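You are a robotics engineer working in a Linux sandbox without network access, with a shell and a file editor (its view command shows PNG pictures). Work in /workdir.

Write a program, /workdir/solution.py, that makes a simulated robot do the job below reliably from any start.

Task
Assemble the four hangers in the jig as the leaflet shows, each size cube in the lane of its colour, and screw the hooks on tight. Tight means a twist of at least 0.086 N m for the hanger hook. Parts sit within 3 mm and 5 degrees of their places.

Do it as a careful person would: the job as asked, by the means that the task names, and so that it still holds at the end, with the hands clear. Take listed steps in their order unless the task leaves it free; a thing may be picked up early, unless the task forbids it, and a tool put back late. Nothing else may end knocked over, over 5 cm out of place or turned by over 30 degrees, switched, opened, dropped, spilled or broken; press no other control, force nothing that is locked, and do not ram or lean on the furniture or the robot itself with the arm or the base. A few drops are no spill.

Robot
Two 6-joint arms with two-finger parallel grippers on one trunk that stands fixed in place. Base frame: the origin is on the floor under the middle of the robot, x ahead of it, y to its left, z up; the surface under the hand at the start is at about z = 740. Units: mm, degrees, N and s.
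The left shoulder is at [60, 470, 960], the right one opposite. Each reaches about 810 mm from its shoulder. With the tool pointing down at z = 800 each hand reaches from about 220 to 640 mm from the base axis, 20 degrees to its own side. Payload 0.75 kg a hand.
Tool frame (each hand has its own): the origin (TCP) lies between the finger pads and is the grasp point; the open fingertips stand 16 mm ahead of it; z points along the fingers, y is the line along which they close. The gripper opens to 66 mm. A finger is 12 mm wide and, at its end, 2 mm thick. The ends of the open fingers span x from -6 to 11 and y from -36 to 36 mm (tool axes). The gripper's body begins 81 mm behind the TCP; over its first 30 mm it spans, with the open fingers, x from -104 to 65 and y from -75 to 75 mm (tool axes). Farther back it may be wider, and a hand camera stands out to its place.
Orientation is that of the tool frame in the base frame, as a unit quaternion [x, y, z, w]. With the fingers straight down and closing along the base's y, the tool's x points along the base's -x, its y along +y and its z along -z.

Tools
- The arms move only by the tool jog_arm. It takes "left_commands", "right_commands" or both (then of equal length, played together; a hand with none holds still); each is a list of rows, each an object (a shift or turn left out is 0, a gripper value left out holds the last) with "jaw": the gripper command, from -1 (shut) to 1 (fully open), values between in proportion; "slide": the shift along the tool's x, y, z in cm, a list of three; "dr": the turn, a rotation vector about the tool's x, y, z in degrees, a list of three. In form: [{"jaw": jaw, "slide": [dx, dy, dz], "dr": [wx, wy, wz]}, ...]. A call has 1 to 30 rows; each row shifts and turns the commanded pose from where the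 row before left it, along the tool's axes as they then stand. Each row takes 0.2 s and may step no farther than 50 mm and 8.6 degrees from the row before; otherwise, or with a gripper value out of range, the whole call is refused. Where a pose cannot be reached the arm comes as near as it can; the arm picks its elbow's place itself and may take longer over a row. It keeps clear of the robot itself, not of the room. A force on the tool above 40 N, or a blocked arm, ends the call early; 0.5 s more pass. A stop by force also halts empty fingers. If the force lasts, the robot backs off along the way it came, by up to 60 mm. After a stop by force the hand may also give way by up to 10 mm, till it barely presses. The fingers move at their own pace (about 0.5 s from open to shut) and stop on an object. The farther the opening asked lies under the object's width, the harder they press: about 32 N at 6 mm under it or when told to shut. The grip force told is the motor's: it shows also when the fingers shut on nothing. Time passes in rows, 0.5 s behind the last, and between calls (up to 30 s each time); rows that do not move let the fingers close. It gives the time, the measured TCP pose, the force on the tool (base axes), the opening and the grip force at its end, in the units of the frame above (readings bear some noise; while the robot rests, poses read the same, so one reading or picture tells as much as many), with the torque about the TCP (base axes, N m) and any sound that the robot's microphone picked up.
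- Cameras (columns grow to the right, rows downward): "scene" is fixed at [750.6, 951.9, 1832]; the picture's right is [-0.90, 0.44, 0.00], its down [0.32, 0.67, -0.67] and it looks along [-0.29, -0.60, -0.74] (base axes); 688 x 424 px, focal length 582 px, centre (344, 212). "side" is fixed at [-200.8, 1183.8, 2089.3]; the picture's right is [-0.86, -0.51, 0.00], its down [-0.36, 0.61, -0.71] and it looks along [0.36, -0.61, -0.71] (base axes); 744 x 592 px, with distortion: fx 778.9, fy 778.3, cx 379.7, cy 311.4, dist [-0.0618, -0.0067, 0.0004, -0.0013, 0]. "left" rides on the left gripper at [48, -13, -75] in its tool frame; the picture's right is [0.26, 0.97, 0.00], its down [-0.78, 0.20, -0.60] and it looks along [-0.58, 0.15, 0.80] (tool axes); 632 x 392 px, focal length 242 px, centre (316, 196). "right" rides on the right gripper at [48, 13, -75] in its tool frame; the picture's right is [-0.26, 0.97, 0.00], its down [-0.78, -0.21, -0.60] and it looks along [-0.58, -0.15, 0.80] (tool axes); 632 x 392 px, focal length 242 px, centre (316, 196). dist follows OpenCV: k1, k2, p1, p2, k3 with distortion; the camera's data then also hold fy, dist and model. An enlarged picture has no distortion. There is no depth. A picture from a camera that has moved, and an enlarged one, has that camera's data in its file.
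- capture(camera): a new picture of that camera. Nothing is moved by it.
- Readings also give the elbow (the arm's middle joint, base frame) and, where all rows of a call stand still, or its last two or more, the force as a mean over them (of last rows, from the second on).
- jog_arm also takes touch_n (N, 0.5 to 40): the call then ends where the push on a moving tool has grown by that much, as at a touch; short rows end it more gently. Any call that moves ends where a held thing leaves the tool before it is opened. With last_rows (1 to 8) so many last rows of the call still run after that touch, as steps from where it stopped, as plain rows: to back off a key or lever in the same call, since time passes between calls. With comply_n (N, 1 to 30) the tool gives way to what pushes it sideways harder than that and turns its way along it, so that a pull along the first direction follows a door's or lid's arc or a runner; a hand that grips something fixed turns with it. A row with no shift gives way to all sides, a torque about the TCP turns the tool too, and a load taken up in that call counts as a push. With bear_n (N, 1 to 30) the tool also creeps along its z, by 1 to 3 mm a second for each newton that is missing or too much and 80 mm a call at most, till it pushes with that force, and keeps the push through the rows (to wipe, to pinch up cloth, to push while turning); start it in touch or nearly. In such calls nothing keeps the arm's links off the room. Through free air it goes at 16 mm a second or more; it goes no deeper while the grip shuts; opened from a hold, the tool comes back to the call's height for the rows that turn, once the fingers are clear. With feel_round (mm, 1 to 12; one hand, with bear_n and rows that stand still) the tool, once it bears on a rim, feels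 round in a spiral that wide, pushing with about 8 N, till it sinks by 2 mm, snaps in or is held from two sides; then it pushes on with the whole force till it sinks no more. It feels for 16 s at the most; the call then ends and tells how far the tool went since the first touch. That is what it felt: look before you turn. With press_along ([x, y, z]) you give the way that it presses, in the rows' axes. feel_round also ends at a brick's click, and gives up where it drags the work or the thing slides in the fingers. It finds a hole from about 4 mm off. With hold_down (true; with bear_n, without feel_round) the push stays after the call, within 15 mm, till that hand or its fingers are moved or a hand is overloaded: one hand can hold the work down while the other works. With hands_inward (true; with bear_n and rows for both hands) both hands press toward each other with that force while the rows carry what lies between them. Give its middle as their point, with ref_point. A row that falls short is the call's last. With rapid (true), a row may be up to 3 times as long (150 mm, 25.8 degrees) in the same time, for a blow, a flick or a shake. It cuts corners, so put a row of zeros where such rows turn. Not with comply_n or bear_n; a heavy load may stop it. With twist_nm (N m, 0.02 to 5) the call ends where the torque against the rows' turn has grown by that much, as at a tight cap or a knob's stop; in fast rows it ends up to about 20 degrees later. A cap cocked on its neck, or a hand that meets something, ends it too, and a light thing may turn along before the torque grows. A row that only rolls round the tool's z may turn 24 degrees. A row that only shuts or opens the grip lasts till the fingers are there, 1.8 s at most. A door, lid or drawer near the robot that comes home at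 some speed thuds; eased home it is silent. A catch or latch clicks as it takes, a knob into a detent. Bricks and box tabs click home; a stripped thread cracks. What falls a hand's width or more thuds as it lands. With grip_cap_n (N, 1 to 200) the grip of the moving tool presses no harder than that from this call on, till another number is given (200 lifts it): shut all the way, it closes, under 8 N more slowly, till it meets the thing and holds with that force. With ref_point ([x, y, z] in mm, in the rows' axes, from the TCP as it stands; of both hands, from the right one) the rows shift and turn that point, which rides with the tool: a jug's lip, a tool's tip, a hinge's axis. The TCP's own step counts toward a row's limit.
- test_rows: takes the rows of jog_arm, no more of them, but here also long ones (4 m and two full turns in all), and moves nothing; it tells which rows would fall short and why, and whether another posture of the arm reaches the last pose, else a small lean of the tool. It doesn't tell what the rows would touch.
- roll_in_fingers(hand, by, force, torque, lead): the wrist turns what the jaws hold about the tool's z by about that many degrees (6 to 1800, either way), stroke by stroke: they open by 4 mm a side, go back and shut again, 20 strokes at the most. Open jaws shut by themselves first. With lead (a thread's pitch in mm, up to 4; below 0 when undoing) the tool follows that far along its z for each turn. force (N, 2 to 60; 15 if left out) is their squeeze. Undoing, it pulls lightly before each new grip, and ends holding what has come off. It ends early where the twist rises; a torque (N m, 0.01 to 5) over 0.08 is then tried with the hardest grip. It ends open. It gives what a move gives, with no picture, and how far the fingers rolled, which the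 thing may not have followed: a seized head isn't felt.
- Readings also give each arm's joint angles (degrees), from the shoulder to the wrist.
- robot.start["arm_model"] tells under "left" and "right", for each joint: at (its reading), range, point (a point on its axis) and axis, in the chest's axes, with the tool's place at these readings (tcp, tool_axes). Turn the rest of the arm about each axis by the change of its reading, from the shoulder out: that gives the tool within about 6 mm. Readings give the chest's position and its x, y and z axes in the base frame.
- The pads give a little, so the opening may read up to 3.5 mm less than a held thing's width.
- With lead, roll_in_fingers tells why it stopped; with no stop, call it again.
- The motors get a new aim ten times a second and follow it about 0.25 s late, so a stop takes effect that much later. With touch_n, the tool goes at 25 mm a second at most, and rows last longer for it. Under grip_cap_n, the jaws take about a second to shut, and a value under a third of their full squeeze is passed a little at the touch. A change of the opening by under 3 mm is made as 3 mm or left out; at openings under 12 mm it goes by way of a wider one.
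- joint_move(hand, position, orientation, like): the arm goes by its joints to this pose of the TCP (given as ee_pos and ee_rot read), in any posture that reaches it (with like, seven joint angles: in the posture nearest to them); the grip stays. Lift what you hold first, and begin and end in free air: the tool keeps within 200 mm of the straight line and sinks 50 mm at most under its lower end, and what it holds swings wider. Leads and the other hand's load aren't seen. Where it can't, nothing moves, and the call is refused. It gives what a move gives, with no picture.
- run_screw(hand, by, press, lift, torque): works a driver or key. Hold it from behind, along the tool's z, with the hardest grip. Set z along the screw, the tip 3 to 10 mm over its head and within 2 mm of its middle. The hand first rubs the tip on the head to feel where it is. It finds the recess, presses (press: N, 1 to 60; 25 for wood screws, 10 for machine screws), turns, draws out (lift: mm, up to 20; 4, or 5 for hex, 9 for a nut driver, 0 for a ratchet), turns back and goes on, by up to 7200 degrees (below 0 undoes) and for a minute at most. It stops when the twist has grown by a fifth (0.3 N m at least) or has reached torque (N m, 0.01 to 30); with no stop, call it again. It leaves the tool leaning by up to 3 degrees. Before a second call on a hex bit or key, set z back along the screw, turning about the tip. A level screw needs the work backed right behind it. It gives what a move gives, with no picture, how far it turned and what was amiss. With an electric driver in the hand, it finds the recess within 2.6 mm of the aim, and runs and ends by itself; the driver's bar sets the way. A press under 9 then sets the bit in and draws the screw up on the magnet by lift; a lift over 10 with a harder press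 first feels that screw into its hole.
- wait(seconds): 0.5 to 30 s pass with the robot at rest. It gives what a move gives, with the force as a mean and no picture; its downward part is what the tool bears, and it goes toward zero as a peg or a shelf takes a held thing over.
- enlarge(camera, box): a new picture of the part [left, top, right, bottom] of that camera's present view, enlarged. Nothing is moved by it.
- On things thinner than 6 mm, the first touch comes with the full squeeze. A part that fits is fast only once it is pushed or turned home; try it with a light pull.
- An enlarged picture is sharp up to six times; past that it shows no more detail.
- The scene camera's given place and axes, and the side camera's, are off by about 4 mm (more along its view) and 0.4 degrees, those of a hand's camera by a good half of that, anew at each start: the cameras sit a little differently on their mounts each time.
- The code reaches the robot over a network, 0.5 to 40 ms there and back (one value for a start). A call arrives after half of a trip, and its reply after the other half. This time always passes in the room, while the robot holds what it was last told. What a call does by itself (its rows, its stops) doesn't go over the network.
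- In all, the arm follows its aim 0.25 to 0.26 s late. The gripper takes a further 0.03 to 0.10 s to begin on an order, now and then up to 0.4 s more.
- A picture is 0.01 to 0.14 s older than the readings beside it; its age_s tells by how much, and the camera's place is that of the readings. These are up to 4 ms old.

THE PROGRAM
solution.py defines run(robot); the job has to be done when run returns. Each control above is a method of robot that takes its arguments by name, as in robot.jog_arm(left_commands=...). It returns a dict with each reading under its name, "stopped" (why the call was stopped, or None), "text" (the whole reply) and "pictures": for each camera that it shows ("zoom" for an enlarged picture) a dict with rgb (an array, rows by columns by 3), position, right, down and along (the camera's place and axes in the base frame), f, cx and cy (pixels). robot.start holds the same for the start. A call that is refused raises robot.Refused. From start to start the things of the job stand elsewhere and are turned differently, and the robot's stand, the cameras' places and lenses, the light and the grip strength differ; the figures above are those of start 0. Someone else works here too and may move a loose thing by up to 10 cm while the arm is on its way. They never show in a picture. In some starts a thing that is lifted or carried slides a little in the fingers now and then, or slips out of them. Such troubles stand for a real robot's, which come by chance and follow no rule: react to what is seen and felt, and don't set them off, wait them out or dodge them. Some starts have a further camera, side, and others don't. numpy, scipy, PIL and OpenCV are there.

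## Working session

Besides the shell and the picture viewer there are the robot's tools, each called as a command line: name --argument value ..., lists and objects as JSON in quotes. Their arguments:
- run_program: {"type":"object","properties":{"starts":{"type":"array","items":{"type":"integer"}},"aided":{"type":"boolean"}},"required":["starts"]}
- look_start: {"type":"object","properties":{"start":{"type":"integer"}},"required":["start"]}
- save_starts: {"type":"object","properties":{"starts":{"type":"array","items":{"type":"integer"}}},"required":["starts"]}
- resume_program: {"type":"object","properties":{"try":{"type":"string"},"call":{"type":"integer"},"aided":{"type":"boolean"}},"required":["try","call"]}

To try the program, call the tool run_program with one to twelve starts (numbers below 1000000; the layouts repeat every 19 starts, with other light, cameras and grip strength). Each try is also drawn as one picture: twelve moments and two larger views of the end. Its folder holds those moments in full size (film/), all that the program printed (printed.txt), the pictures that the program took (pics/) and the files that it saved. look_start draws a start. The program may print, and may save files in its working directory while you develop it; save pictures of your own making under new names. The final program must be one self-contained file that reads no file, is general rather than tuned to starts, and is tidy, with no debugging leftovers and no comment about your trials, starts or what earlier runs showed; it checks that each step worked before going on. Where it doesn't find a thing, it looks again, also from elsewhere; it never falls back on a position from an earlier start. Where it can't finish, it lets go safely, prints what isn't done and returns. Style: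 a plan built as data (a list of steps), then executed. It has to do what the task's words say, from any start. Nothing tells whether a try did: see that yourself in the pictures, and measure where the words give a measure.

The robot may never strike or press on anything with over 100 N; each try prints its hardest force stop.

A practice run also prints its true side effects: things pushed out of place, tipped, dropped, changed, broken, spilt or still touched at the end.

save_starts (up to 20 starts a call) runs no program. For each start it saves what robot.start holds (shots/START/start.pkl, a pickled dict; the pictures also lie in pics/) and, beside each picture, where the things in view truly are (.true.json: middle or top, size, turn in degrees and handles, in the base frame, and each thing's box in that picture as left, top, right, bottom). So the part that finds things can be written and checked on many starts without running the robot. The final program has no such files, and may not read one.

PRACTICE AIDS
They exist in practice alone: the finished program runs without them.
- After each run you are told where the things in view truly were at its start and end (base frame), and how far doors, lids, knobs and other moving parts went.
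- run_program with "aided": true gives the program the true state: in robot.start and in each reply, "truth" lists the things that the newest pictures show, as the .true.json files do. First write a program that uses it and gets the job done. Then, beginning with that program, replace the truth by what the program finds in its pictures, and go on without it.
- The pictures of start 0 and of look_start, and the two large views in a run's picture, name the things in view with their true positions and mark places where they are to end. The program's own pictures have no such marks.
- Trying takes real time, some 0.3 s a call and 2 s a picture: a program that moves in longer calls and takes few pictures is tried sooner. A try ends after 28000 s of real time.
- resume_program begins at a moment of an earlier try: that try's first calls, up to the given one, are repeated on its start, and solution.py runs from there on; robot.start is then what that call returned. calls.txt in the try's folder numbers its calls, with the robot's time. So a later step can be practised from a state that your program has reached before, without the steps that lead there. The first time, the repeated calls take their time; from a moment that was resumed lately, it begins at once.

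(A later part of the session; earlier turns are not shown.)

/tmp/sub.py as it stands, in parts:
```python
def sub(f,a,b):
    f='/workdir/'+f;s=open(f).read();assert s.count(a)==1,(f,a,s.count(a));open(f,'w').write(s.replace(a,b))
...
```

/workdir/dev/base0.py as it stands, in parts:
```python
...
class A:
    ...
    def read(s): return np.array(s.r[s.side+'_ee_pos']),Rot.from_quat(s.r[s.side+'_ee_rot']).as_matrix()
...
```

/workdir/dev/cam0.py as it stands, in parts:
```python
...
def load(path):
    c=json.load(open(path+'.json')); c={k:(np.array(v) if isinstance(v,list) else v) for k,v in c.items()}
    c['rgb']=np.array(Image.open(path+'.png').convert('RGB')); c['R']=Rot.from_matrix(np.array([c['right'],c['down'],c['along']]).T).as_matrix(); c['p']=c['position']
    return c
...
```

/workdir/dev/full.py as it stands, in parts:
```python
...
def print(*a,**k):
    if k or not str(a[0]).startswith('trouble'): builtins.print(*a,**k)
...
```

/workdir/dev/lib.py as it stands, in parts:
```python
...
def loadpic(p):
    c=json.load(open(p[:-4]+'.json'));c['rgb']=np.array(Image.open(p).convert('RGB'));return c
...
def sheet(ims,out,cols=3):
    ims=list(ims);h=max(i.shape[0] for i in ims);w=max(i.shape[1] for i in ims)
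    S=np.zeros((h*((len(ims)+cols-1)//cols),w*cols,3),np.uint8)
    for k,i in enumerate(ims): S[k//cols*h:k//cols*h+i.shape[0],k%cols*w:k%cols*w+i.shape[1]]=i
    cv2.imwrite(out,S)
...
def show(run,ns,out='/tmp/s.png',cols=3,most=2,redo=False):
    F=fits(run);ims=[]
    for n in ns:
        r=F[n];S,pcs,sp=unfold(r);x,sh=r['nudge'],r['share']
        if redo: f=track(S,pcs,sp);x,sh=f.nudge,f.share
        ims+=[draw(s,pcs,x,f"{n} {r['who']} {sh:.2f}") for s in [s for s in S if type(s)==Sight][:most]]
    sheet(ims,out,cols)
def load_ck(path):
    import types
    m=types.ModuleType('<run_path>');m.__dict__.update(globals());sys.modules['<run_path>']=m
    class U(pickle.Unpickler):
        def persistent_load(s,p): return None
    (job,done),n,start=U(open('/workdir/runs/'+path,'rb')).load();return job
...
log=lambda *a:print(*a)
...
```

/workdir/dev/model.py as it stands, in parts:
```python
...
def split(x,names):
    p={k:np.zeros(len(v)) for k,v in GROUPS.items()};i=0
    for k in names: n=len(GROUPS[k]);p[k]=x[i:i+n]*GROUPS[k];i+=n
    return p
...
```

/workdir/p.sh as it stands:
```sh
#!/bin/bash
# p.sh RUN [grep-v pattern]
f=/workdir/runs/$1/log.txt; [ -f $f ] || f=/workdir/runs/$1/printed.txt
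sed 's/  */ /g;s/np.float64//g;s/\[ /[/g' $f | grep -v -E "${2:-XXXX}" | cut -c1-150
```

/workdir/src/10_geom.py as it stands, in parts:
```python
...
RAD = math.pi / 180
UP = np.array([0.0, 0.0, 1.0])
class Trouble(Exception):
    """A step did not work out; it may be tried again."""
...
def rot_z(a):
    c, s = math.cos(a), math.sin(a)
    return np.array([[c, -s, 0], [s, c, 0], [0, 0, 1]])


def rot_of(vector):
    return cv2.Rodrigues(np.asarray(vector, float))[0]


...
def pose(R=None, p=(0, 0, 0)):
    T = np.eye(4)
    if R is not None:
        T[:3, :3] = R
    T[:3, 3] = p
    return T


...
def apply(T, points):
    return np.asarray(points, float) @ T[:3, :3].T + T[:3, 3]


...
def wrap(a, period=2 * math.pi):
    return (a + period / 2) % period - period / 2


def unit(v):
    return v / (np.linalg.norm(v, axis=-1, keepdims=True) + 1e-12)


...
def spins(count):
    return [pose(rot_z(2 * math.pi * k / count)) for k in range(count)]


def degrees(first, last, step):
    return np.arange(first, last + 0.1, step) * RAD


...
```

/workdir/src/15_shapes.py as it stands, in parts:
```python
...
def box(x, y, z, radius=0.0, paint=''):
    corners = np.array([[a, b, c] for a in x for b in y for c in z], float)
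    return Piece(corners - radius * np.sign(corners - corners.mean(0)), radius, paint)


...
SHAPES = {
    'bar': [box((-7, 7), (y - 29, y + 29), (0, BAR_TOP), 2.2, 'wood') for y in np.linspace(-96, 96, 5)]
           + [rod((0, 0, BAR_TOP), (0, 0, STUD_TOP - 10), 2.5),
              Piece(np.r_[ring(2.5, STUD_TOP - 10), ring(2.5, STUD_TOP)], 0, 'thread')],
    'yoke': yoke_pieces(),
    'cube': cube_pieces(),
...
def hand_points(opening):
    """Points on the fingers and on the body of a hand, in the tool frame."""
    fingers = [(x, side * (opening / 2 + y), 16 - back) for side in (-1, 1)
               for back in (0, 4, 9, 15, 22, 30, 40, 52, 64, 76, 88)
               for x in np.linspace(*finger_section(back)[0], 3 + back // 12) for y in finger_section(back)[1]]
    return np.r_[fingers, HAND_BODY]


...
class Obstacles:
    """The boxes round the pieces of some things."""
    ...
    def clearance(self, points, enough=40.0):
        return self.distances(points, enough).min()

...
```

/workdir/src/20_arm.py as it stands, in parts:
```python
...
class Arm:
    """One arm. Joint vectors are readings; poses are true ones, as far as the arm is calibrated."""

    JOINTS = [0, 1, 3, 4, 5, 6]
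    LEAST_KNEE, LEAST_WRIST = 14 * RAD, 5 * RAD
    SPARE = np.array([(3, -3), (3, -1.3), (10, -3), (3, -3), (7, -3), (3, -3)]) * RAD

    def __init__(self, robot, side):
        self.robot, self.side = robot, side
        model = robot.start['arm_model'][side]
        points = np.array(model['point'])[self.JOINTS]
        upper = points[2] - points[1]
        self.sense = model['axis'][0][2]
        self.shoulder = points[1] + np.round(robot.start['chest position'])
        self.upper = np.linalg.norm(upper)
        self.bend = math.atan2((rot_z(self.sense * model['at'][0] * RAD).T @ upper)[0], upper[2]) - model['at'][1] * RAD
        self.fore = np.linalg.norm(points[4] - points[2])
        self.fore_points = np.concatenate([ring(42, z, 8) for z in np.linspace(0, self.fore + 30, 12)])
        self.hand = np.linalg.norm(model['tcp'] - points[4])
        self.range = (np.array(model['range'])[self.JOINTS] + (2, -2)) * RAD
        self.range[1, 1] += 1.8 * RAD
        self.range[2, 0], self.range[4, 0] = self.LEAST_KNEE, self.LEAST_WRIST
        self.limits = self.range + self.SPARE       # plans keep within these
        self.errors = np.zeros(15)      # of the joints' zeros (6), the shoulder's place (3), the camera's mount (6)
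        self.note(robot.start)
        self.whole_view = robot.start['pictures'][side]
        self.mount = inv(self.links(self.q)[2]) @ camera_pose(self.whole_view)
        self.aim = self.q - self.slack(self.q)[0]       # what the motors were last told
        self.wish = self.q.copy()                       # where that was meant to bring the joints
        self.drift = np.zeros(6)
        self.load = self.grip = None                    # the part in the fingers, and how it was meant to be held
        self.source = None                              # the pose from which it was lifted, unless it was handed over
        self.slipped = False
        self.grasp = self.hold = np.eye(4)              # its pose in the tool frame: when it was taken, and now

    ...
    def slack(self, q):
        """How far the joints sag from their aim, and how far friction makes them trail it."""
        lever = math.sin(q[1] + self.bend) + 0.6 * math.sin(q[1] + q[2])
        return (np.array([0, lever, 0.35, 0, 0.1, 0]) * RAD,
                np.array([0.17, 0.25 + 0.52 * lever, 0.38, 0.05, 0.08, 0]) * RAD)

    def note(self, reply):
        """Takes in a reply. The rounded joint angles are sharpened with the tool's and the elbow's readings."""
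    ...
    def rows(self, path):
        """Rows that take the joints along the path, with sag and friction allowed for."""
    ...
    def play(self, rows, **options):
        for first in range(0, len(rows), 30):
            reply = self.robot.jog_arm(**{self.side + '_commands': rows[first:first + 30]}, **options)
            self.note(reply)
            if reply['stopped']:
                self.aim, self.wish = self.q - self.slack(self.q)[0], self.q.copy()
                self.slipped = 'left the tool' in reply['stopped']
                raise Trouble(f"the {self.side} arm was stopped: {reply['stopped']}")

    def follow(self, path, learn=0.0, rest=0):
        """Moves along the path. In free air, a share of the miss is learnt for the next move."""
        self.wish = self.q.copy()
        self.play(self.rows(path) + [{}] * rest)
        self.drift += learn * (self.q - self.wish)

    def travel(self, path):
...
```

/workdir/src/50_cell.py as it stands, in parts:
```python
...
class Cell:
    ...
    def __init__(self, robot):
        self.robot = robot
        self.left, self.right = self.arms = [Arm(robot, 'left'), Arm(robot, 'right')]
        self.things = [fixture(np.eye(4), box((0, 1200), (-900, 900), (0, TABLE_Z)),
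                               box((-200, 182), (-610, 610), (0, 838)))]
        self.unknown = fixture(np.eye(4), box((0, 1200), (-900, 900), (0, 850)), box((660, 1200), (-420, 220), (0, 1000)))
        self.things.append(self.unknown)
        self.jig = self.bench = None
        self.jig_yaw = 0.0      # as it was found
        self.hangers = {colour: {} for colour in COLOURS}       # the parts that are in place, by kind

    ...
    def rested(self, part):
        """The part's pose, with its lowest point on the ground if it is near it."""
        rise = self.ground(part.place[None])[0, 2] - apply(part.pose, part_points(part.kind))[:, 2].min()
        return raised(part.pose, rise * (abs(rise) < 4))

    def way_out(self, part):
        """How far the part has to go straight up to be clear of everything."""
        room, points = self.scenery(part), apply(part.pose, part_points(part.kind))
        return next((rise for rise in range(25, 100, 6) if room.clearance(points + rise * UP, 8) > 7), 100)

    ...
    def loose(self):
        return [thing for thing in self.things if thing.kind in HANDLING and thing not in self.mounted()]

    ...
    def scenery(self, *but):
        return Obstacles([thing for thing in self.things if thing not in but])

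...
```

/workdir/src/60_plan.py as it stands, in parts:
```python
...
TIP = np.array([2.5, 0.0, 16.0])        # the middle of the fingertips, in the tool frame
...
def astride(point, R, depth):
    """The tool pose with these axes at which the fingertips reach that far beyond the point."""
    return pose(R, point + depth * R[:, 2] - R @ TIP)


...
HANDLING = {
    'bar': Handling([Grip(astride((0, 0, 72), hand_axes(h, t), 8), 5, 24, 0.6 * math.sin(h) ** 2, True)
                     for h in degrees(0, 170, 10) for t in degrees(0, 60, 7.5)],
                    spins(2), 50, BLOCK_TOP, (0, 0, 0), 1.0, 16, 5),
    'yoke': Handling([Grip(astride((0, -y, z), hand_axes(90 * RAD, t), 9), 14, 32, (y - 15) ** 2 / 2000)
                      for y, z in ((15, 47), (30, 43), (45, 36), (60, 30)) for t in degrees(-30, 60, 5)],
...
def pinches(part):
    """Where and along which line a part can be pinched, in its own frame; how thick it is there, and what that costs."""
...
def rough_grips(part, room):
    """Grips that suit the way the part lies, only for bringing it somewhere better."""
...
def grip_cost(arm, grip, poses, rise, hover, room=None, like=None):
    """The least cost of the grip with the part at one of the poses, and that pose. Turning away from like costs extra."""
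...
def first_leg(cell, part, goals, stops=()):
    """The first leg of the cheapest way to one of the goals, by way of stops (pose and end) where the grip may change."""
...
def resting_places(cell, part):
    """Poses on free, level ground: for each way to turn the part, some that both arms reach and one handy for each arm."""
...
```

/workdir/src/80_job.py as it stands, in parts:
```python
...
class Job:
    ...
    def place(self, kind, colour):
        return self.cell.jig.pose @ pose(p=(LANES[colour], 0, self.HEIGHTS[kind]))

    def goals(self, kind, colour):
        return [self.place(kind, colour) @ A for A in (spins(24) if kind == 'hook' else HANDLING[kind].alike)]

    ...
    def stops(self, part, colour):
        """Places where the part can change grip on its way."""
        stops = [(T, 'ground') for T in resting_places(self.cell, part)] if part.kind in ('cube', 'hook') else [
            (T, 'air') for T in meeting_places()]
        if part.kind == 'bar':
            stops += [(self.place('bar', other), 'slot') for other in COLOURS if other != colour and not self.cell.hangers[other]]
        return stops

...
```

```bash
cd /workdir; cat /tmp/sub.py; python3 - <<'P'
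exec(open('/tmp/sub.py').read())
sub('src/20_arm.py','''        for first in range(0, len(rows), 30):
            reply = self.robot.jog_arm(**{self.side + '_commands': rows[first:first + 30]}, **options)
            self.note(reply)
            if reply['stopped']:
                self.aim, self.wish = self.q - self.slack(self.q)[0], self.q.copy()
                self.slipped = 'left the tool' in reply['stopped']
                raise Trouble(f"the {self.side} arm was stopped: {reply['stopped']}")
''','''        for first in range(0, len(rows), 30):
            try:
                reply = self.robot.jog_arm(**{self.side + '_commands': rows[first:first + 30]}, **options)
                self.note(reply)
                fault = reply['stopped'] or 'out of reach' in reply['text'] and 'it fell short'
                if 'out of reach' in reply['text']: log('   SHORTFALL', [l for l in reply['text'].split('\\n') if 'out of reach' in l], self.q / RAD)
            except self.robot.Refused as refusal:
                fault = str(refusal)
            if fault:
                self.aim, self.wish = self.q - self.slack(self.q)[0], self.q.copy()
                self.slipped |= 'left the tool' in fault
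                raise Trouble(f'the {self.side} arm was stopped: {fault}')
''')
sub('src/20_arm.py',"LEAST_KNEE, LEAST_WRIST = 14 * RAD, 5 * RAD","KNEE, LEAST_WRIST = (14 * RAD, 154 * RAD), 5 * RAD")
sub('src/20_arm.py',"self.range[2, 0], self.range[4, 0] = self.LEAST_KNEE, self.LEAST_WRIST","self.range[2], self.range[4, 0] = self.KNEE, self.LEAST_WRIST")
sub('src/50_cell.py',"""                               box((-200, 182), (-610, 610), (0, 838)))]""","""                               box((-200, 182), (-610, 610), (0, 838)),
                               *[box(*[(c - 62, c + 62) for c in arm.shoulder[:2]], (838, 960)) for arm in self.arms])]""")
P
ls runs/042_start100/ck_cube_red* runs/042_start97/ck_yoke*_t* runs/042_start95/ck_bar*_t*; cat > /tmp/t5.py <<'P'
exec(open('/workdir/dev/lib.py').read())
job=load_ck(sys.argv[1]);C=job.cell;kind=sys.argv[2];colour=sys.argv[3]
for part in job.loose(kind,colour):
    if not part.astray: continue
    part.pose=C.rested(part);print(part.pose,C.bench.place,C.jig.place)
    room=C.scenery(part);rise=C.way_out(part);print('rise',rise)
    how=HANDLING[kind]
    for arm in C.arms:
        for name,grips,poses in(('fine',how.grips,[part.pose@A for A in how.alike]),('rough',rough_grips(part,room),[part.pose])):
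            a=[grip_cost(arm,g,poses,0,0)[0] for g in grips];b=[grip_cost(arm,g,poses,rise,how.hover)[0] for g in grips];c=[grip_cost(arm,g,poses,rise,how.hover,room)[0] for g in grips]
            print(arm.side,name,len(grips),[int(np.isfinite(x).sum()) for x in(a,b,c)],min(c,default=None))
    t=time.time();leg=first_leg(C,part,job.goals(kind,colour),job.stops(part,colour));print(leg and (leg.arm.side,leg.end,leg.cost),time.time()-t)
P
python3 /tmp/t5.py 042_start100/ck_cube_red_t1.pkl cube red
```

```text
def sub(f,a,b):
    f='/workdir/'+f;s=open(f).read();assert s.count(a)==1,(f,a,s.count(a));open(f,'w').write(s.replace(a,b))
def cut(f,a,b,new):
    f='/workdir/'+f;s=open(f).read();i=s.index(a);j=s.index(b,i) if b else len(s);open(f,'w').write(s[:i]+new+s[j:])
runs/042_start100/ck_cube_red_t0.pkl
runs/042_start100/ck_cube_red_t1.pkl
runs/042_start100/ck_cube_red_t2.pkl
runs/042_start100/ck_cube_red_t3.pkl
runs/042_start100/ck_cube_red_t4.pkl
runs/042_start100/ck_cube_red_t5.pkl
runs/042_start100/ck_cube_red_t6.pkl
runs/042_start95/ck_bar_blue_t0.pkl
runs/042_start95/ck_bar_blue_t1.pkl
runs/042_start95/ck_bar_green_t0.pkl
runs/042_start95/ck_bar_red_t0.pkl
runs/042_start95/ck_bar_red_t1.pkl
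runs/042_start95/ck_bar_red_t2.pkl
runs/042_start95/ck_bar_red_t3.pkl
runs/042_start95/ck_bar_red_t4.pkl
runs/042_start95/ck_bar_red_t5.pkl
runs/042_start95/ck_bar_red_t6.pkl
runs/042_start97/ck_yoke_blue_t0.pkl
runs/042_start97/ck_yoke_blue_t1.pkl
runs/042_start97/ck_yoke_blue_t2.pkl
runs/042_start97/ck_yoke_blue_t3.pkl
runs/042_start97/ck_yoke_blue_t4.pkl
runs/042_start97/ck_yoke_blue_t5.pkl
runs/042_start97/ck_yoke_blue_t6.pkl
runs/042_start97/ck_yoke_green_t0.pkl
runs/042_start97/ck_yoke_green_t1.pkl
[[  0.95  -0.32   0.01 687.21]
 [  0.32   0.95   0.06 171.82]
 [ -0.03  -0.05   1.   748.62]
 [  0.     0.     0.     1.  ]] [466.14 241.49   0.  ] [382.65 -41.7  766.2 ]
rise 25
left fine 90 [0, 0, 0] inf
left rough 24 [2, 2, 2] 1.0356002780002784
right fine 90 [0, 0, 0] inf
right rough 24 [0, 0, 0] inf
None 3.368556499481201
```

```bash
cd /workdir; cat > /tmp/t6.py <<'P'
exec(open('/workdir/dev/lib.py').read())
job=load_ck('042_start100/ck_cube_red_t1.pkl');C=job.cell
part=job.loose('cube','red')[0];part.pose=C.rested(part);room=C.scenery(part);own=Obstacles([part])
for point,line,width,cost in pinches(part)[::3]:
    across,opening=part.pose[:3,:3]@line,round(width+15);down=unit(across[2]*across-UP)
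    for side,tilt in product((1,),degrees(-60,60,30)):
        R=rot_of(tilt*across)@np.c_[np.cross(side*across,down),side*across,down]
        print(round(tilt/RAD),[(round(own.clearance(P:=apply(astride(apply(part.pose,point),R,d),hand_points(opening)),9),1).item(),round(room.clearance(P,9),1).item()) for d in(7,5,3.5,2)])
print([(t.kind,t.place.round()) for t in C.things if t.place[0]>600])
P
python3 /tmp/t6.py
```

```text
-60 [(6.6, -15.6), (6.5, -13.9), (6.2, -12.6), (6.2, -11.3)]
-30 [(6.6, -25.5), (6.5, -25.5), (6.5, -25.5), (6.3, -24.3)]
0 [(5.9, -26.8), (6.1, -26.8), (6.2, -26.8), (6.2, -26.8)]
30 [(6.3, -27.6), (6.5, -27.6), (6.4, -27.7), (6.4, -27.7)]
60 [(6.2, -41.3), (6.3, -40.3), (6.5, -39.6), (6.6, -38.8)]
-60 [(5.5, -52.5), (5.7, -53.5), (5.7, -54.3), (5.9, -55.0)]
-30 [(5.6, -47.9), (5.6, -47.9), (5.8, -48.4), (5.9, -48.1)]
0 [(6.0, -20.7), (6.0, -20.7), (6.0, -20.7), (6.0, -20.7)]
30 [(5.9, -0.2), (5.6, 1.5), (5.6, 2.8), (5.6, 4.1)]
60 [(6.1, -41.3), (5.9, -40.3), (5.9, -39.6), (5.7, -38.8)]
-60 [(6.4, -71.7), (6.4, -71.7), (6.4, -71.7), (6.5, -71.7)]
-30 [(6.4, -57.1), (6.7, -58.1), (6.5, -58.8), (6.4, -59.6)]
0 [(6.4, -13.2), (6.4, -13.2), (6.4, -13.2), (6.4, -13.2)]
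30 [(6.7, -0.2), (6.6, 1.5), (6.5, 2.8), (6.4, 4.1)]
60 [(6.4, -41.3), (6.5, -40.3), (6.4, -39.6), (6.4, -38.8)]
-60 [(6.1, -64.7), (5.9, -66.0), (5.8, -66.9), (5.6, -67.9)]
-30 [(5.9, -50.6), (5.8, -51.3), (5.6, -51.8), (5.6, -52.3)]
0 [(5.5, -13.4), (5.6, -12.1), (5.7, -12.1), (5.8, -12.1)]
30 [(5.5, -0.2), (5.7, 1.5), (6.0, 2.8), (6.0, 4.1)]
60 [(5.5, -41.3), (5.6, -40.3), (5.7, -39.6), (5.9, -38.8)]
[('cube', array([687., 172., 749.]))]
```

```bash
cd /workdir; cat > /tmp/t7.py <<'P'
exec(open('/workdir/dev/lib.py').read())
ims=[]
for s in (5,6):
    tr=json.load(open(f'shots/{s}/pics/000_scene.true.json'))['things']
    bars=np.array([t['centre'] for t in tr if t['name']=='hanger bar']);B=pose(p=bars.mean(0)*(1,1,0))
    print(s,B[:3,3],{t['name'] for t in tr})
    for cam in('scene','side'):
        p=f'shots/{s}/pics/000_{cam}.png'
        if not os.path.exists(p): continue
        c=loadpic(p);im=cv2.resize(c['rgb'][...,::-1].copy(),None,fx=1.4,fy=1.4)
        def pr(X):
            X=X-c['position'];return tuple(np.round(1.4*np.array([c['cx']+c['f']*(X@c['right'])/(X@c['along']),c['cy']+c['f']*(X@c['down'])/(X@c['along'])])).astype(int))
        for pc in SHAPES['bench'][8:]:
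            P=apply(B,pc.corners)
            for i in range(8):
                for j in(1,2,4):
                    if i&j and (i&1): cv2.line(im,pr(P[i]),pr(P[i^j]),(255,0,255),1)
        ims.append(im[:600,:800])
sheet(ims[:2],'/tmp/s.png',2)
P
python3 /tmp/t7.py
```

```text
5 [467.5 233.    0. ] {'hanger yoke', 'blue size cube', 'yellow size cube', 'green size cube', 'hanger bar', 'hanger jig', 'hanger hook', 'red size cube'}
6 [567.5 333.    0. ] {'hanger yoke', 'blue size cube', 'yellow size cube', 'green size cube', 'hanger bar', 'hanger jig', 'hanger hook', 'red size cube'}
```

View /tmp/s.png

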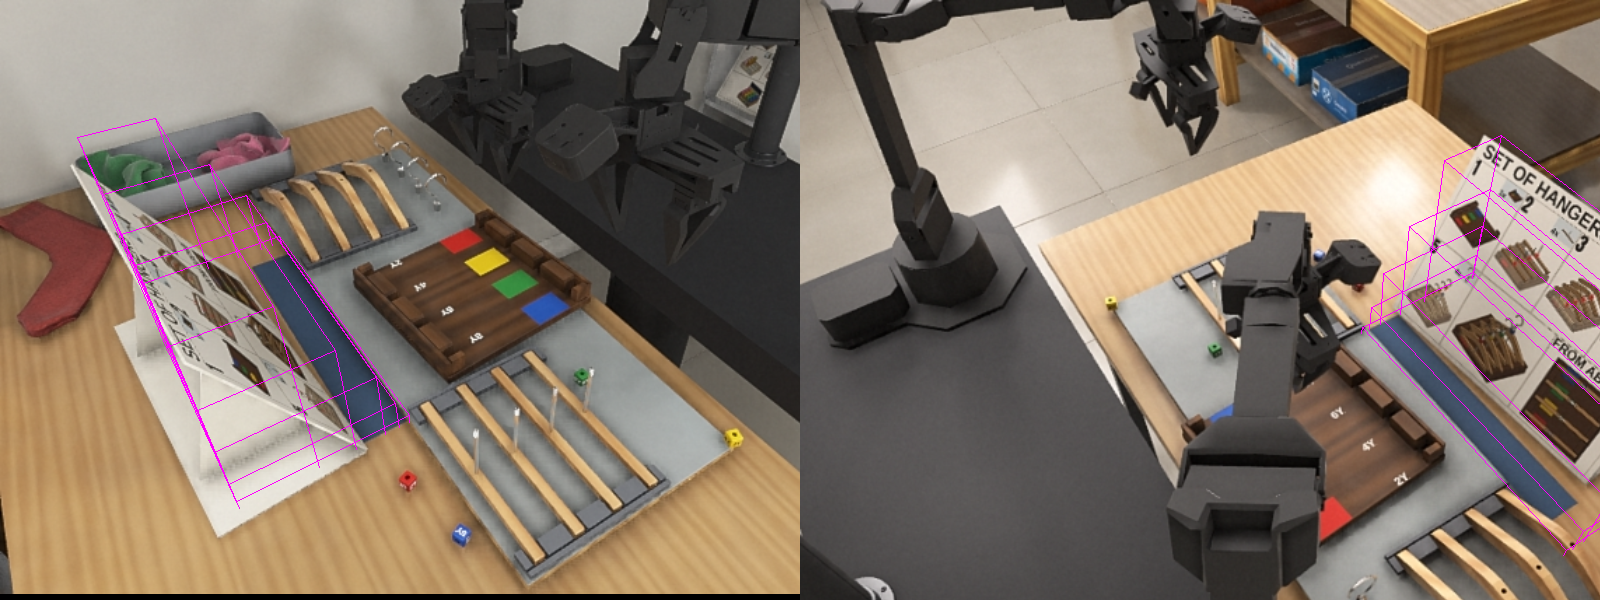

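```bash
cd /workdir; cat > /tmp/t7.py <<'P'
exec(open('/workdir/dev/lib.py').read())
X0,X1,Z1,Y0,Y1=map(float,sys.argv[1:6])
ims=[]
for s,cam in((5,'scene'),(0,'scene'),(0,'side'),(7,'side'),(12,'scene'),(9,'scene'),(2,'side'),(3,'side'),(13,'scene')):
    tr=json.load(open(f'shots/{s}/pics/000_scene.true.json'))['things']
    bars=np.array([t['centre'] for t in tr if t['name']=='hanger bar']);yaw=[t['yaw'] for t in tr if t['name']=='hanger bar'][0]
    B=pose(rot_z(wrap((yaw+90)*RAD,math.pi)),bars.mean(0)*(1,1,0))
    p=f'shots/{s}/pics/000_{cam}.png'
    if not os.path.exists(p): continue
    c=loadpic(p)
    def pr(X):
        X=apply(B,X)-c['position'];return np.array([c['cx']+c['f']*(X@c['right'])/(X@c['along']),c['cy']+c['f']*(X@c['down'])/(X@c['along'])])
    m=pr((200,-350,820));k=1.7
    M=np.array([[k,0,260-k*m[0]],[0,k,260-k*m[1]]]);im=cv2.warpAffine(c['rgb'][...,::-1].copy(),M,(520,520),flags=cv2.INTER_CUBIC)
    for loop,col in(([(X0,Y0,742),(X0,Y1,742),(X1,Y1,Z1),(X1,Y0,Z1)],(255,0,255)),([(104,-590,740),(104,-125,740),(170,-125,740),(170,-590,740)],(0,255,255))):
        P=np.array([M@np.r_[pr(x),1] for x in loop]);cv2.polylines(im,[P.round().astype(np.int32)],True,col,1)
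    cv2.putText(im,f'{s} {cam}',(4,20),0,.6,(0,0,255),2);ims.append(im)
sheet(ims[:6],'/tmp/s.png',3)
P
python3 /tmp/t7.py 165 290 1000 -575 -135
```

```text
(no output)
```

View /tmp/s.png

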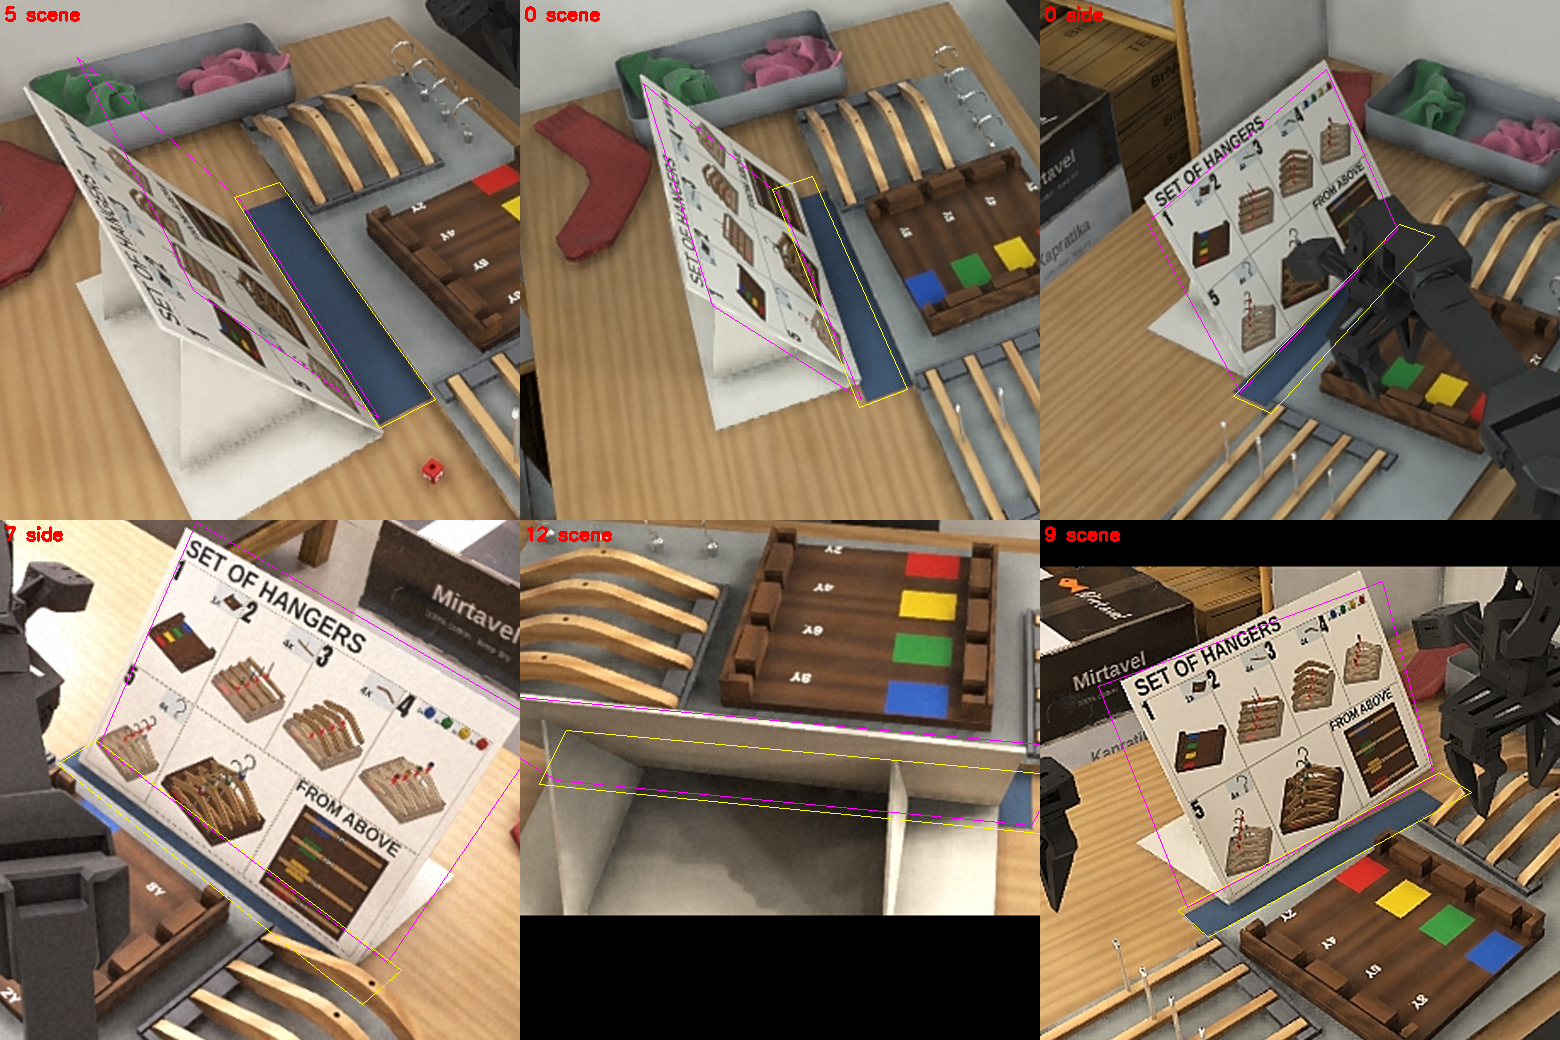

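```bash
cd /workdir; cat >> /tmp/t6.py <<'P'
arm=C.left
for g in rough_grips(part,room):
    c=grip_cost(arm,g,[part.pose],25,50,room)[0]
    if c<np.inf:
        print(c,g.pose[:3,2],apply(g.pose,TIP))
        S=resting_places(C,part)
        for T in S[:6]:
            ps=[T@A for A in spins(4)]
            print(T[:3,3],grip_cost(arm,g,ps,42,50)[0],grip_cost(arm,g,ps,42,50,room)[0],[round(room.clearance(apply(P@g.pose,hand_points(33)),9),1) for P in ps])
P
python3 /tmp/t6.py | tail -15
```

```text
[('cube', array([687., 172., 749.]))]
1.0356002780002784 [ 0.34 -0.59 -0.73] [ 1.68 -2.97 -3.65]
[324.81  19.11 774.2 ] 0.3869364633152946 inf [np.float64(-5.5), np.float64(-6.6), np.float64(-6.8), np.float64(-6.1)]
[322.82 139.09 760.  ] 0.3869364633152946 inf [np.float64(0.1), np.float64(-0.8), np.float64(-5.1), np.float64(0.1)]
[229.83 137.55 748.  ] 0.3869364633152946 inf [np.float64(-43.9), np.float64(-63.0), np.float64(-8.4), np.float64(0.1)]
[416.48 220.66 760.  ] 0.3869364633152946 inf [np.float64(0.1), np.float64(0.1), np.float64(0.1), np.float64(0.1)]
[ 235.15 -182.41  748.  ] 1.0469814772359451 inf [np.float64(-43.9), np.float64(-57.6), np.float64(-3.6), np.float64(-9.6)]
[324.81  19.11 774.2 ] 0.3869364633152946 inf [np.float64(-5.0), np.float64(-5.4), np.float64(-6.6), np.float64(-6.3)]
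2.552001765261836 [ 0.49 -0.49 -0.72] [ 2.44 -2.46 -3.61]
[324.81  19.11 774.2 ] 0.39385010388209385 inf [np.float64(-5.1), np.float64(-5.1), np.float64(-6.6), np.float64(-7.0)]
[322.82 139.09 760.  ] 0.39385010388209385 inf [np.float64(-0.1), np.float64(-5.8), np.float64(-6.4), np.float64(-0.1)]
[229.83 137.55 748.  ] 0.39385010388209385 inf [np.float64(-52.2), np.float64(-56.0), np.float64(-6.6), np.float64(-0.4)]
[416.48 220.66 760.  ] 0.39385010388209385 inf [np.float64(-0.1), np.float64(-0.1), np.float64(-0.1), np.float64(-0.1)]
[ 235.15 -182.41  748.  ] 0.6939549410774903 inf [np.float64(-46.9), np.float64(-52.5), np.float64(-4.6), np.float64(-6.0)]
[324.81  19.11 774.2 ] 0.39385010388209385 inf [np.float64(-6.1), np.float64(-5.9), np.float64(-6.5), np.float64(-6.8)]
```

```bash
cd /workdir; cat > /tmp/t8.py <<'P'
exec(open('/workdir/dev/lib.py').read())
show('045_start108',[1,2,4,5,7,8],cols=3,most=1)
P
python3 /tmp/t8.py; sed -n 1,233p src/30_sight.py
```

```text
# ---------------------------------------------------------------- pictures

class View:
    """A picture with the true pose of its camera, and the fingers that stand in it."""

    def __init__(self, picture, T, fingers=None):
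        self.rgb = np.asarray(picture['rgb'], np.float32)
        self.f, self.centre = picture['f'], np.array([picture['cx'], picture['cy']]) - 0.5
        self.size = np.array(self.rgb.shape[1::-1])
        self.pose, self.fingers = T, fingers
        self.layers = {}

    @property
    def eye(self):
        return self.pose[:3, 3]

    def depth(self, points):
        return (points - self.eye) @ self.pose[:3, 2]

    def project(self, points):
        seen = (points - self.eye) @ self.pose[:3, :3]
        return seen[..., :2] / np.maximum(seen[..., 2:], 1) * self.f + self.centre

    def rays(self, pixels):
        flat = (np.asarray(pixels, float) - self.centre) / self.f
        return np.concatenate([flat, np.ones_like(flat[..., :1])], -1) @ self.pose[:3, :3].T

    def shows(self, pixels, border=0):
        return ((pixels > border) & (pixels < self.size - 1 - border)).all(-1)

    def hit(self, pixels, z):
        """Where the pixels' rays meet the level plane at height z."""
        rays = self.rays(pixels)
        return self.eye + rays * ((z - self.eye[2]) / np.minimum(rays[..., 2:], -1e-3))

    def layer(self, name, make):
        if name not in self.layers:
            self.layers[name] = make()
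        return self.layers[name]

    def blurred(self, sigma):
        return self.layer(sigma, lambda: cv2.GaussianBlur(self.rgb, (0, 0), sigma))

    def tint(self, paint):
        return self.layer(paint, lambda: tint(self.blurred(0.7), paint))


def look(arm, target=None, span=None):
    """A picture by the arm's camera; with a target, enlarged to show span (mm) round it."""
    picture, whole = None, arm.whole_view
    if target is not None:
        seen = apply(inv(arm.tcp @ arm.lens), target)
        size = np.array(whole['rgb'].shape[1::-1])
        half = size / 2 * np.clip(span * whole['f'] / max(seen[2], 1) / size[1], 1 / 6, 1)
        middle = np.clip(seen[:2] / max(seen[2], 1) * whole['f'] + [whole['cx'], whole['cy']], half, size - half)
        if half[0] < 0.45 * size[0]:
            frame = np.r_[middle - half, middle + half].tolist()
            picture = arm.robot.enlarge(camera=arm.side, box=frame)['pictures']['zoom']
    picture = picture or arm.robot.capture(camera=arm.side)['pictures'][arm.side]
    return View(picture, arm.tcp @ arm.lens, arm.fingers(arm.tcp))


def tint(rgb, colour):
    """How strongly the pixels lean to a colour: about 0.4 or more for the colour itself, about 0 for all else."""
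    r, g, b = np.moveaxis(rgb, -1, 0)
    lean = {'red': lambda: np.minimum(r - g, r - 2.5 * g + 1.5 * b),
            'yellow': lambda: np.minimum(r - b, g - b - 1.3 * (r - g)),
            'green': lambda: g - np.maximum(r, b),
            'blue': lambda: b - np.maximum(r, g)}[colour]()
    return np.maximum(lean, 0) / (rgb.max(-1) + 30)


def likeness(rgb, paint):
    """From 0 to 1: how much the pixels look like pale wood, or like one of the colours."""
    if paint in COLOURS:
        return ramp(tint(rgb, paint), 0.08, 0.28)
    r, g, b = np.moveaxis(rgb, -1, 0)
    hue = ramp((g - b) / (r + 25), 0.05, 0.14) * ramp((g - b) / (np.maximum(r - b, 0) + 6), 0.33, 0.48) * ramp(r - g, -12, -2)
    return np.maximum(hue, 0.7 * ramp(np.minimum(r, g), 235, 250))


def shades(rgb):
    """Brightness and colour, on scales on which a clear edge is a step of about one."""
    r, g, b = np.moveaxis(np.log(rgb + 14), -1, 0)
    return np.stack([(r + g + b) * 0.8, (r - g) * 5, (g - b) * 5], -1)


def sample(image, pixels):
    flat = pixels.reshape(len(pixels), -1, 2).astype(np.float32)
    return cv2.remap(image, flat[..., 0], flat[..., 1], cv2.INTER_LINEAR).reshape(pixels.shape[:-1] + image.shape[2:])


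# ---------------------------------------------------------------- fitting shapes to pictures

STEPS = 6       # kept as candidates for each point of an outline


def outline(view, pieces, T, spacing=4.0):
    """Points on the outline of the pieces (in their frame), its outward normals in the picture, and their paints."""
    eye = apply(inv(T), view.eye)
    rims = []
    for piece in pieces:
        world, first = apply(T, piece.corners), piece.corners[:3]
        if view.depth(world).min() < 15 or (
                piece.paint == 'hole' and unit(np.cross(*np.diff(first, axis=0))) @ unit(eye - first[0]) < 0.2):
            continue
        pixels = view.project(world)
        order = cv2.convexHull(pixels.astype(np.float32), returnPoints=False)[:, 0]
        a, b = piece.corners[order], piece.corners[np.roll(order, -1)]
        along = pixels[np.roll(order, -1)] - pixels[order]
        lengths = np.linalg.norm(along, axis=1)
        ends = np.cumsum(lengths)
        marks = np.arange(spacing / 2, ends[-1], spacing)
        k = np.searchsorted(ends, marks)
        outward = unit(np.cross(b - eye, a - eye))
        points = b[k] + ((ends[k] - marks) / lengths[k])[:, None] * (a[k] - b[k]) + piece.radius * outward[k]
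        shown = view.shows(view.project(apply(T, points)), 4)
        rims.append((piece, outward, points[shown], unit(along[k][shown, ::-1] * (1, -1)), outward[k][shown]))
    found = [(np.zeros((0, 3)), np.zeros((0, 2)), np.zeros(0, str))]
    for piece, _, points, normals, away in rims:
        probes = points - eye + away * np.linalg.norm(points - eye, axis=1, keepdims=True) * 1.5 / view.f
        free = np.ones(len(points), bool)
        for other, outward, *_ in rims:
            if other is not piece and other.paint == piece.paint and len(outward) > 2:
                free &= (probes @ outward.T).max(1, initial=-math.inf) > other.radius
        found.append((points[free], normals[free], np.full(free.sum(), piece.paint)))
    return [np.concatenate(column) for column in zip(*found)]


def steps_across(view, pixels, normals, paints, reach):
    """The best few steps in the picture along each normal, within reach (pixels): their offsets and strengths."""
    stride = float(np.clip(round(np.median(reach) / 25), 1, 3))
    count = math.ceil(min(reach.max() / stride, 70)) + 8
    offsets = np.arange(-count, count + 1) * stride
    lines = pixels[:, None] + offsets[:, None] * normals[:, None]
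    sideways = 1.5 * stride * normals[:, None, ::-1] * (1, -1)
    rgb = sum(sample(view.blurred(0.6 * stride), lines + k * sideways) for k in (-1, 0, 1)) / 3
    shade = shades(rgb)
    jump = np.linalg.norm(np.roll(shade, 1, 1) - np.roll(shade, -1, 1), axis=2)
    strength = jump ** 2 / (jump ** 2 + 0.2 ** 2)
    within, without = np.roll(rgb, 3, 1), np.roll(rgb, -3, 1)
    for paint in set(paints):
        rows = paints == paint
        if paint == 'wood' or paint in COLOURS:
            strength[rows] *= 0.1 + 0.9 * likeness(within[rows], paint) * (1 - 0.7 * likeness(without[rows], paint))
        elif paint == 'hole':
            strength[rows] *= 1.5 * ramp(shades(without[rows])[..., 0] - shades(within[rows])[..., 0], 0, 1)
        elif paint != 'cone':
            beyond = np.max([np.roll(jump[rows], -k, 1) for k in (4, 5, 6, 7)], axis=0)
            strength[rows] *= 1 - 0.75 * ramp(beyond / (jump[rows] + 0.1), 0.3, 1)
    light = (rgb / 255) ** 1.4 * 255        # the scale on which a blurred edge is steepest at its true place
    jump = np.linalg.norm(np.roll(light, 1, 1) - np.roll(light, -1, 1), axis=2)
    before, after = np.roll(jump, 1, 1), np.roll(jump, -1, 1)
    strength *= (jump > before) & (jump >= after) & (abs(offsets) <= np.minimum(reach, offsets[-9])[:, None]) & view.shows(lines, 3)
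    offsets = offsets + stride * np.clip(0.5 * (after - before) / (2 * jump - before - after + 1e-6), -0.5, 0.5)
    best = np.argsort(-strength, axis=1)[:, :STEPS]
    return np.take_along_axis(offsets, best, 1), np.take_along_axis(strength, best, 1)


@dataclass
class Sight:
    """A view, the pose at which a thing is expected in it, and what may stand in front of the thing."""
    view: View
    pose: np.ndarray
    screens: tuple = ()

    def evidence(self, pieces, x, doubt):
        """For each point of the outline: how it moves with a nudge, where it is found, how surely, and how sharply."""
        view, T = self.view, nudged(self.pose, x)
        points, normals, paints = outline(view, pieces, T)
        shown = ~Obstacles([view.fingers, *self.screens]).hide(view.eye, apply(T, points))
        points, normals, paints = points[shown], normals[shown], paints[shown]
        if not len(points):
            return np.zeros((0, 6)), np.zeros((0, STEPS)), np.zeros((0, STEPS)), np.zeros(0)
        J = slopes(lambda y: (view.project(apply(nudged(self.pose, y), points)) * normals).sum(1), x)
        sharp = np.maximum(0.6, 0.11 * view.f / view.depth(apply(T, points)))
        reach = 2.5 * np.sqrt(((J @ doubt) * J).sum(1)) + 3 * sharp
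        offsets, strengths = steps_across(view, view.project(apply(T, points)), normals, paints, reach)
        return J, offsets + (J @ x)[:, None], strengths, sharp


@dataclass
class Fit:
    nudge: np.ndarray       # of the expected pose
    weight: np.ndarray      # its inverse covariance, from the pictures alone
    agreeing: float         # points of the outline that were found
    sought: int
    score: float            # how likely the fit is, on a log scale, for each point sought

    @property
    def share(self):
        return self.agreeing / max(self.sought, 1)


def track(sights, pieces, spread, tries=48):
    """Fits the pieces to their outlines in the sights. The spread (mm, degrees; own axes) tells how far off they may be."""
    spread = np.array(spread) * [1, 1, 1, RAD, RAD, RAD]
    prior, doubt, x = np.diag(spread ** -2.0), np.diag(spread ** 2), np.zeros(6)
    draws = np.random.default_rng(0).normal(size=(tries, 6))
    draws[0] = 0
    for shrink, count in ((0.09, tries), (0.1, tries // 3), (1, 1)):
        J, found, strengths, sharp = map(np.concatenate, zip(*[sight.evidence(pieces, x, doubt) for sight in sights]))
        if len(J) < 8:
            return Fit(np.zeros(6), np.zeros((6, 6)), 0, len(J), -math.inf)
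        xs = x + draws[:count] @ np.linalg.cholesky(doubt).T
        wide = np.sqrt(((J @ doubt) * J).sum(1))
        products = (J[:, :, None] * J[:, None]).reshape(-1, 36)
        for share in np.r_[0.4 * 0.75 ** np.arange(9), 0, 0, 0]:
            scale = np.hypot(sharp, share * wide)
            near = strengths * np.exp(-0.5 * ((found - (xs @ J.T)[..., None]) / scale[:, None]) ** 2)
            total = near.sum(2) + 0.12
            trust = near / (total * 4 * scale ** 2)[..., None]
            weights = (trust.sum(2) @ products).reshape(-1, 6, 6)
            xs = np.linalg.solve(weights + prior, ((trust * found).sum(2) @ J)[..., None])[..., 0]
        scores = np.log(total).sum(1) - 2 * ((xs @ prior) * xs).sum(1)
        best = np.argmax(scores)
        x, doubt = xs[best], doubt * shrink
    return Fit(x, weights[best], float((1 - 0.12 / total[best]).sum()), len(J), scores[best] / len(J))


def blobs(view, colour, z):
    """Middle and area, on the level plane at z, of each whole blob of a colour."""
    masks = [(view.tint(colour) > level).astype(np.uint8) for level in (0.18, 0.27, 0.36, 0.45)]
    found = []
    for contour in [c for mask in masks for c in cv2.findContours(mask, cv2.RETR_EXTERNAL, cv2.CHAIN_APPROX_NONE)[0]]:
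        if len(contour) >= 8 and view.shows(contour[:, 0], 1).all():
            moments = cv2.moments(view.hit(cv2.convexHull(contour)[:, 0], z)[:, :2].astype(np.float32))
            if moments['m00'] > 1:
                found.append((np.array([moments['m10'] / moments['m00'], moments['m01'] / moments['m00'], z]),
                              moments['m00']))
    return found
```

View /tmp/s.png

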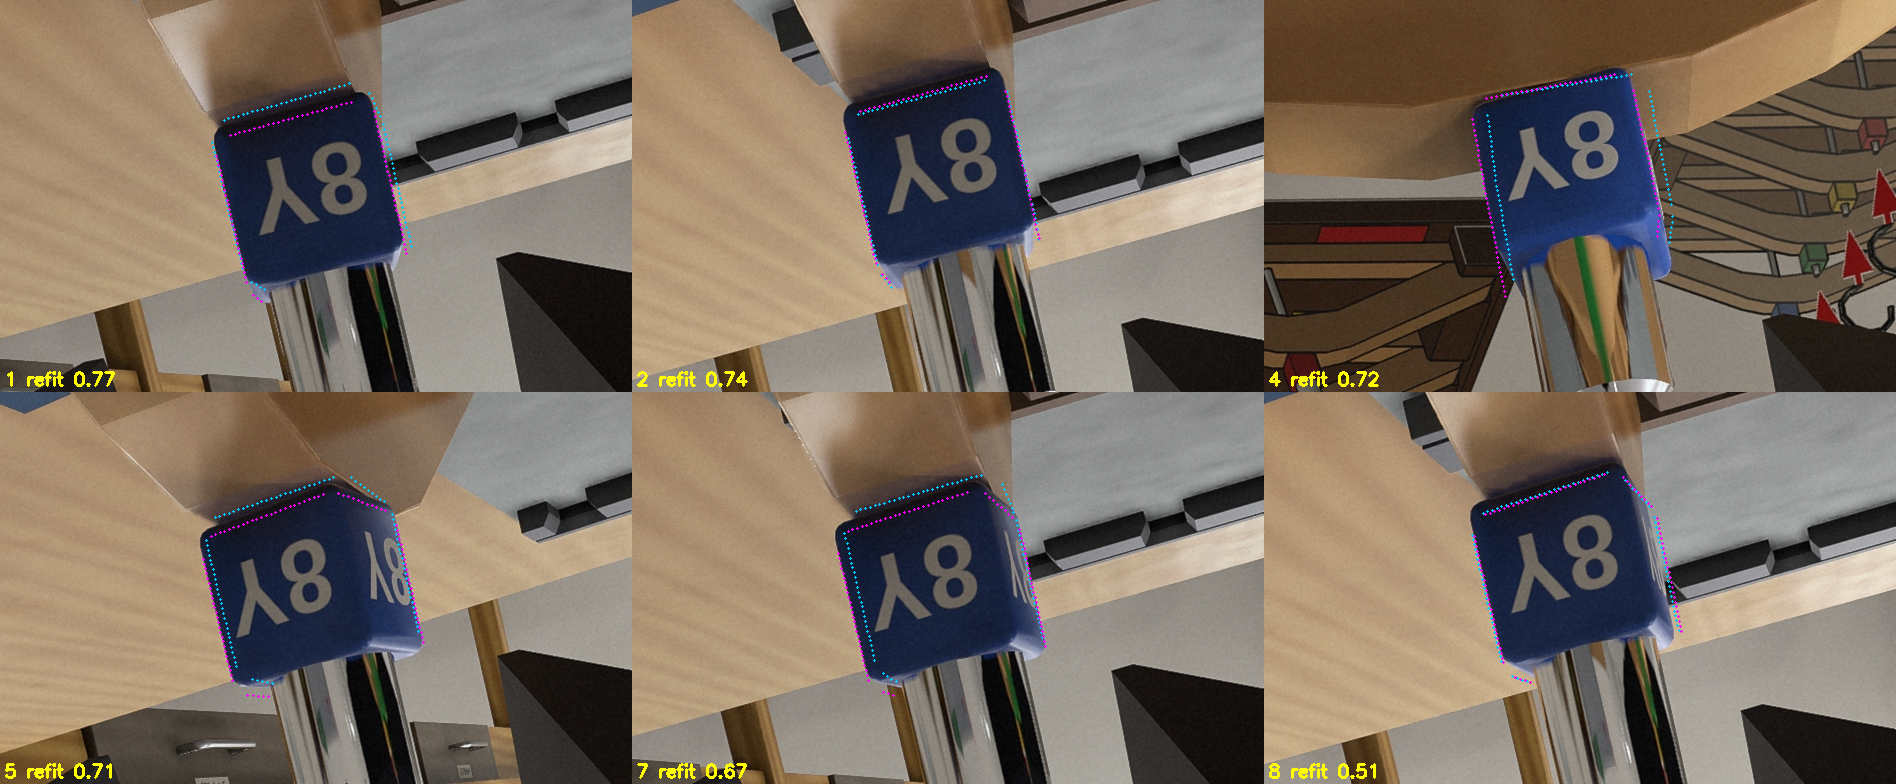

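```bash
cd /workdir; ./p.sh 042_start100 | awk '$2>=545 && $2<=582' | cut -c1-130; cat > /tmp/t8.py <<'P'
exec(open('/workdir/dev/lib.py').read())
show('042_start100',[296,330,331],cols=3,most=2)
P
python3 /tmp/t8.py
```

```text
 750 546 f324 pair 52 0.05 [50.64 35.83]
 750 546 f325 stud [-1.34 0.12 -1.48] [0.26 -0.1 -0. ] 0.78 199 2
 752 549 f329 hold yoke [-0.69 -0.72 2.38] [0.56 0.76 0.11] 0.74 0.74 473 12.9 
 757 554 f329 peck [0. 0.] [-0.84 -0.5 ] [-1.22 0.03 -5.38] [0.4 0. 1.3]
 761 558 f329 down 8.2 [0.34 -0.39 8.77] [2.2 1.1 0.2]
 762 559 f329 down -0.2 [1.07 -0.65 1.31] [-0.8 1.5 3.1]
 763 560 f329 down -3 [0.76 -0.54 -0.04] [-0.1 -1.7 5.8]
 767 565 f330 measure yoke [-5.68 1.35 9.02] [-1.09 2.23 -0.08] 0.77 470 
 767 565 f330 yoke green: right from [373.97 -5.09 787.22] to [379.65 -6.45 778.2 ] place tilt 3 5 cost 1.5 
 770 569 f331 measure yoke [-2.4 0.45 2.99] [0.18 0.18 -0.16] 0.72 459 
 772 572 f332 measure yoke [-0.64 -0.64 0.01] [-0.88 0.04 0.12] 0.7 577 
 779 580 f336 hold yoke [-0.31 7.46 -11.2 ] [2.73 -0.32 0.27] 0.45 0.78 491 12.9 SLID
 779 580 f336 TROUBLE the yoke has slid in the fingers
```

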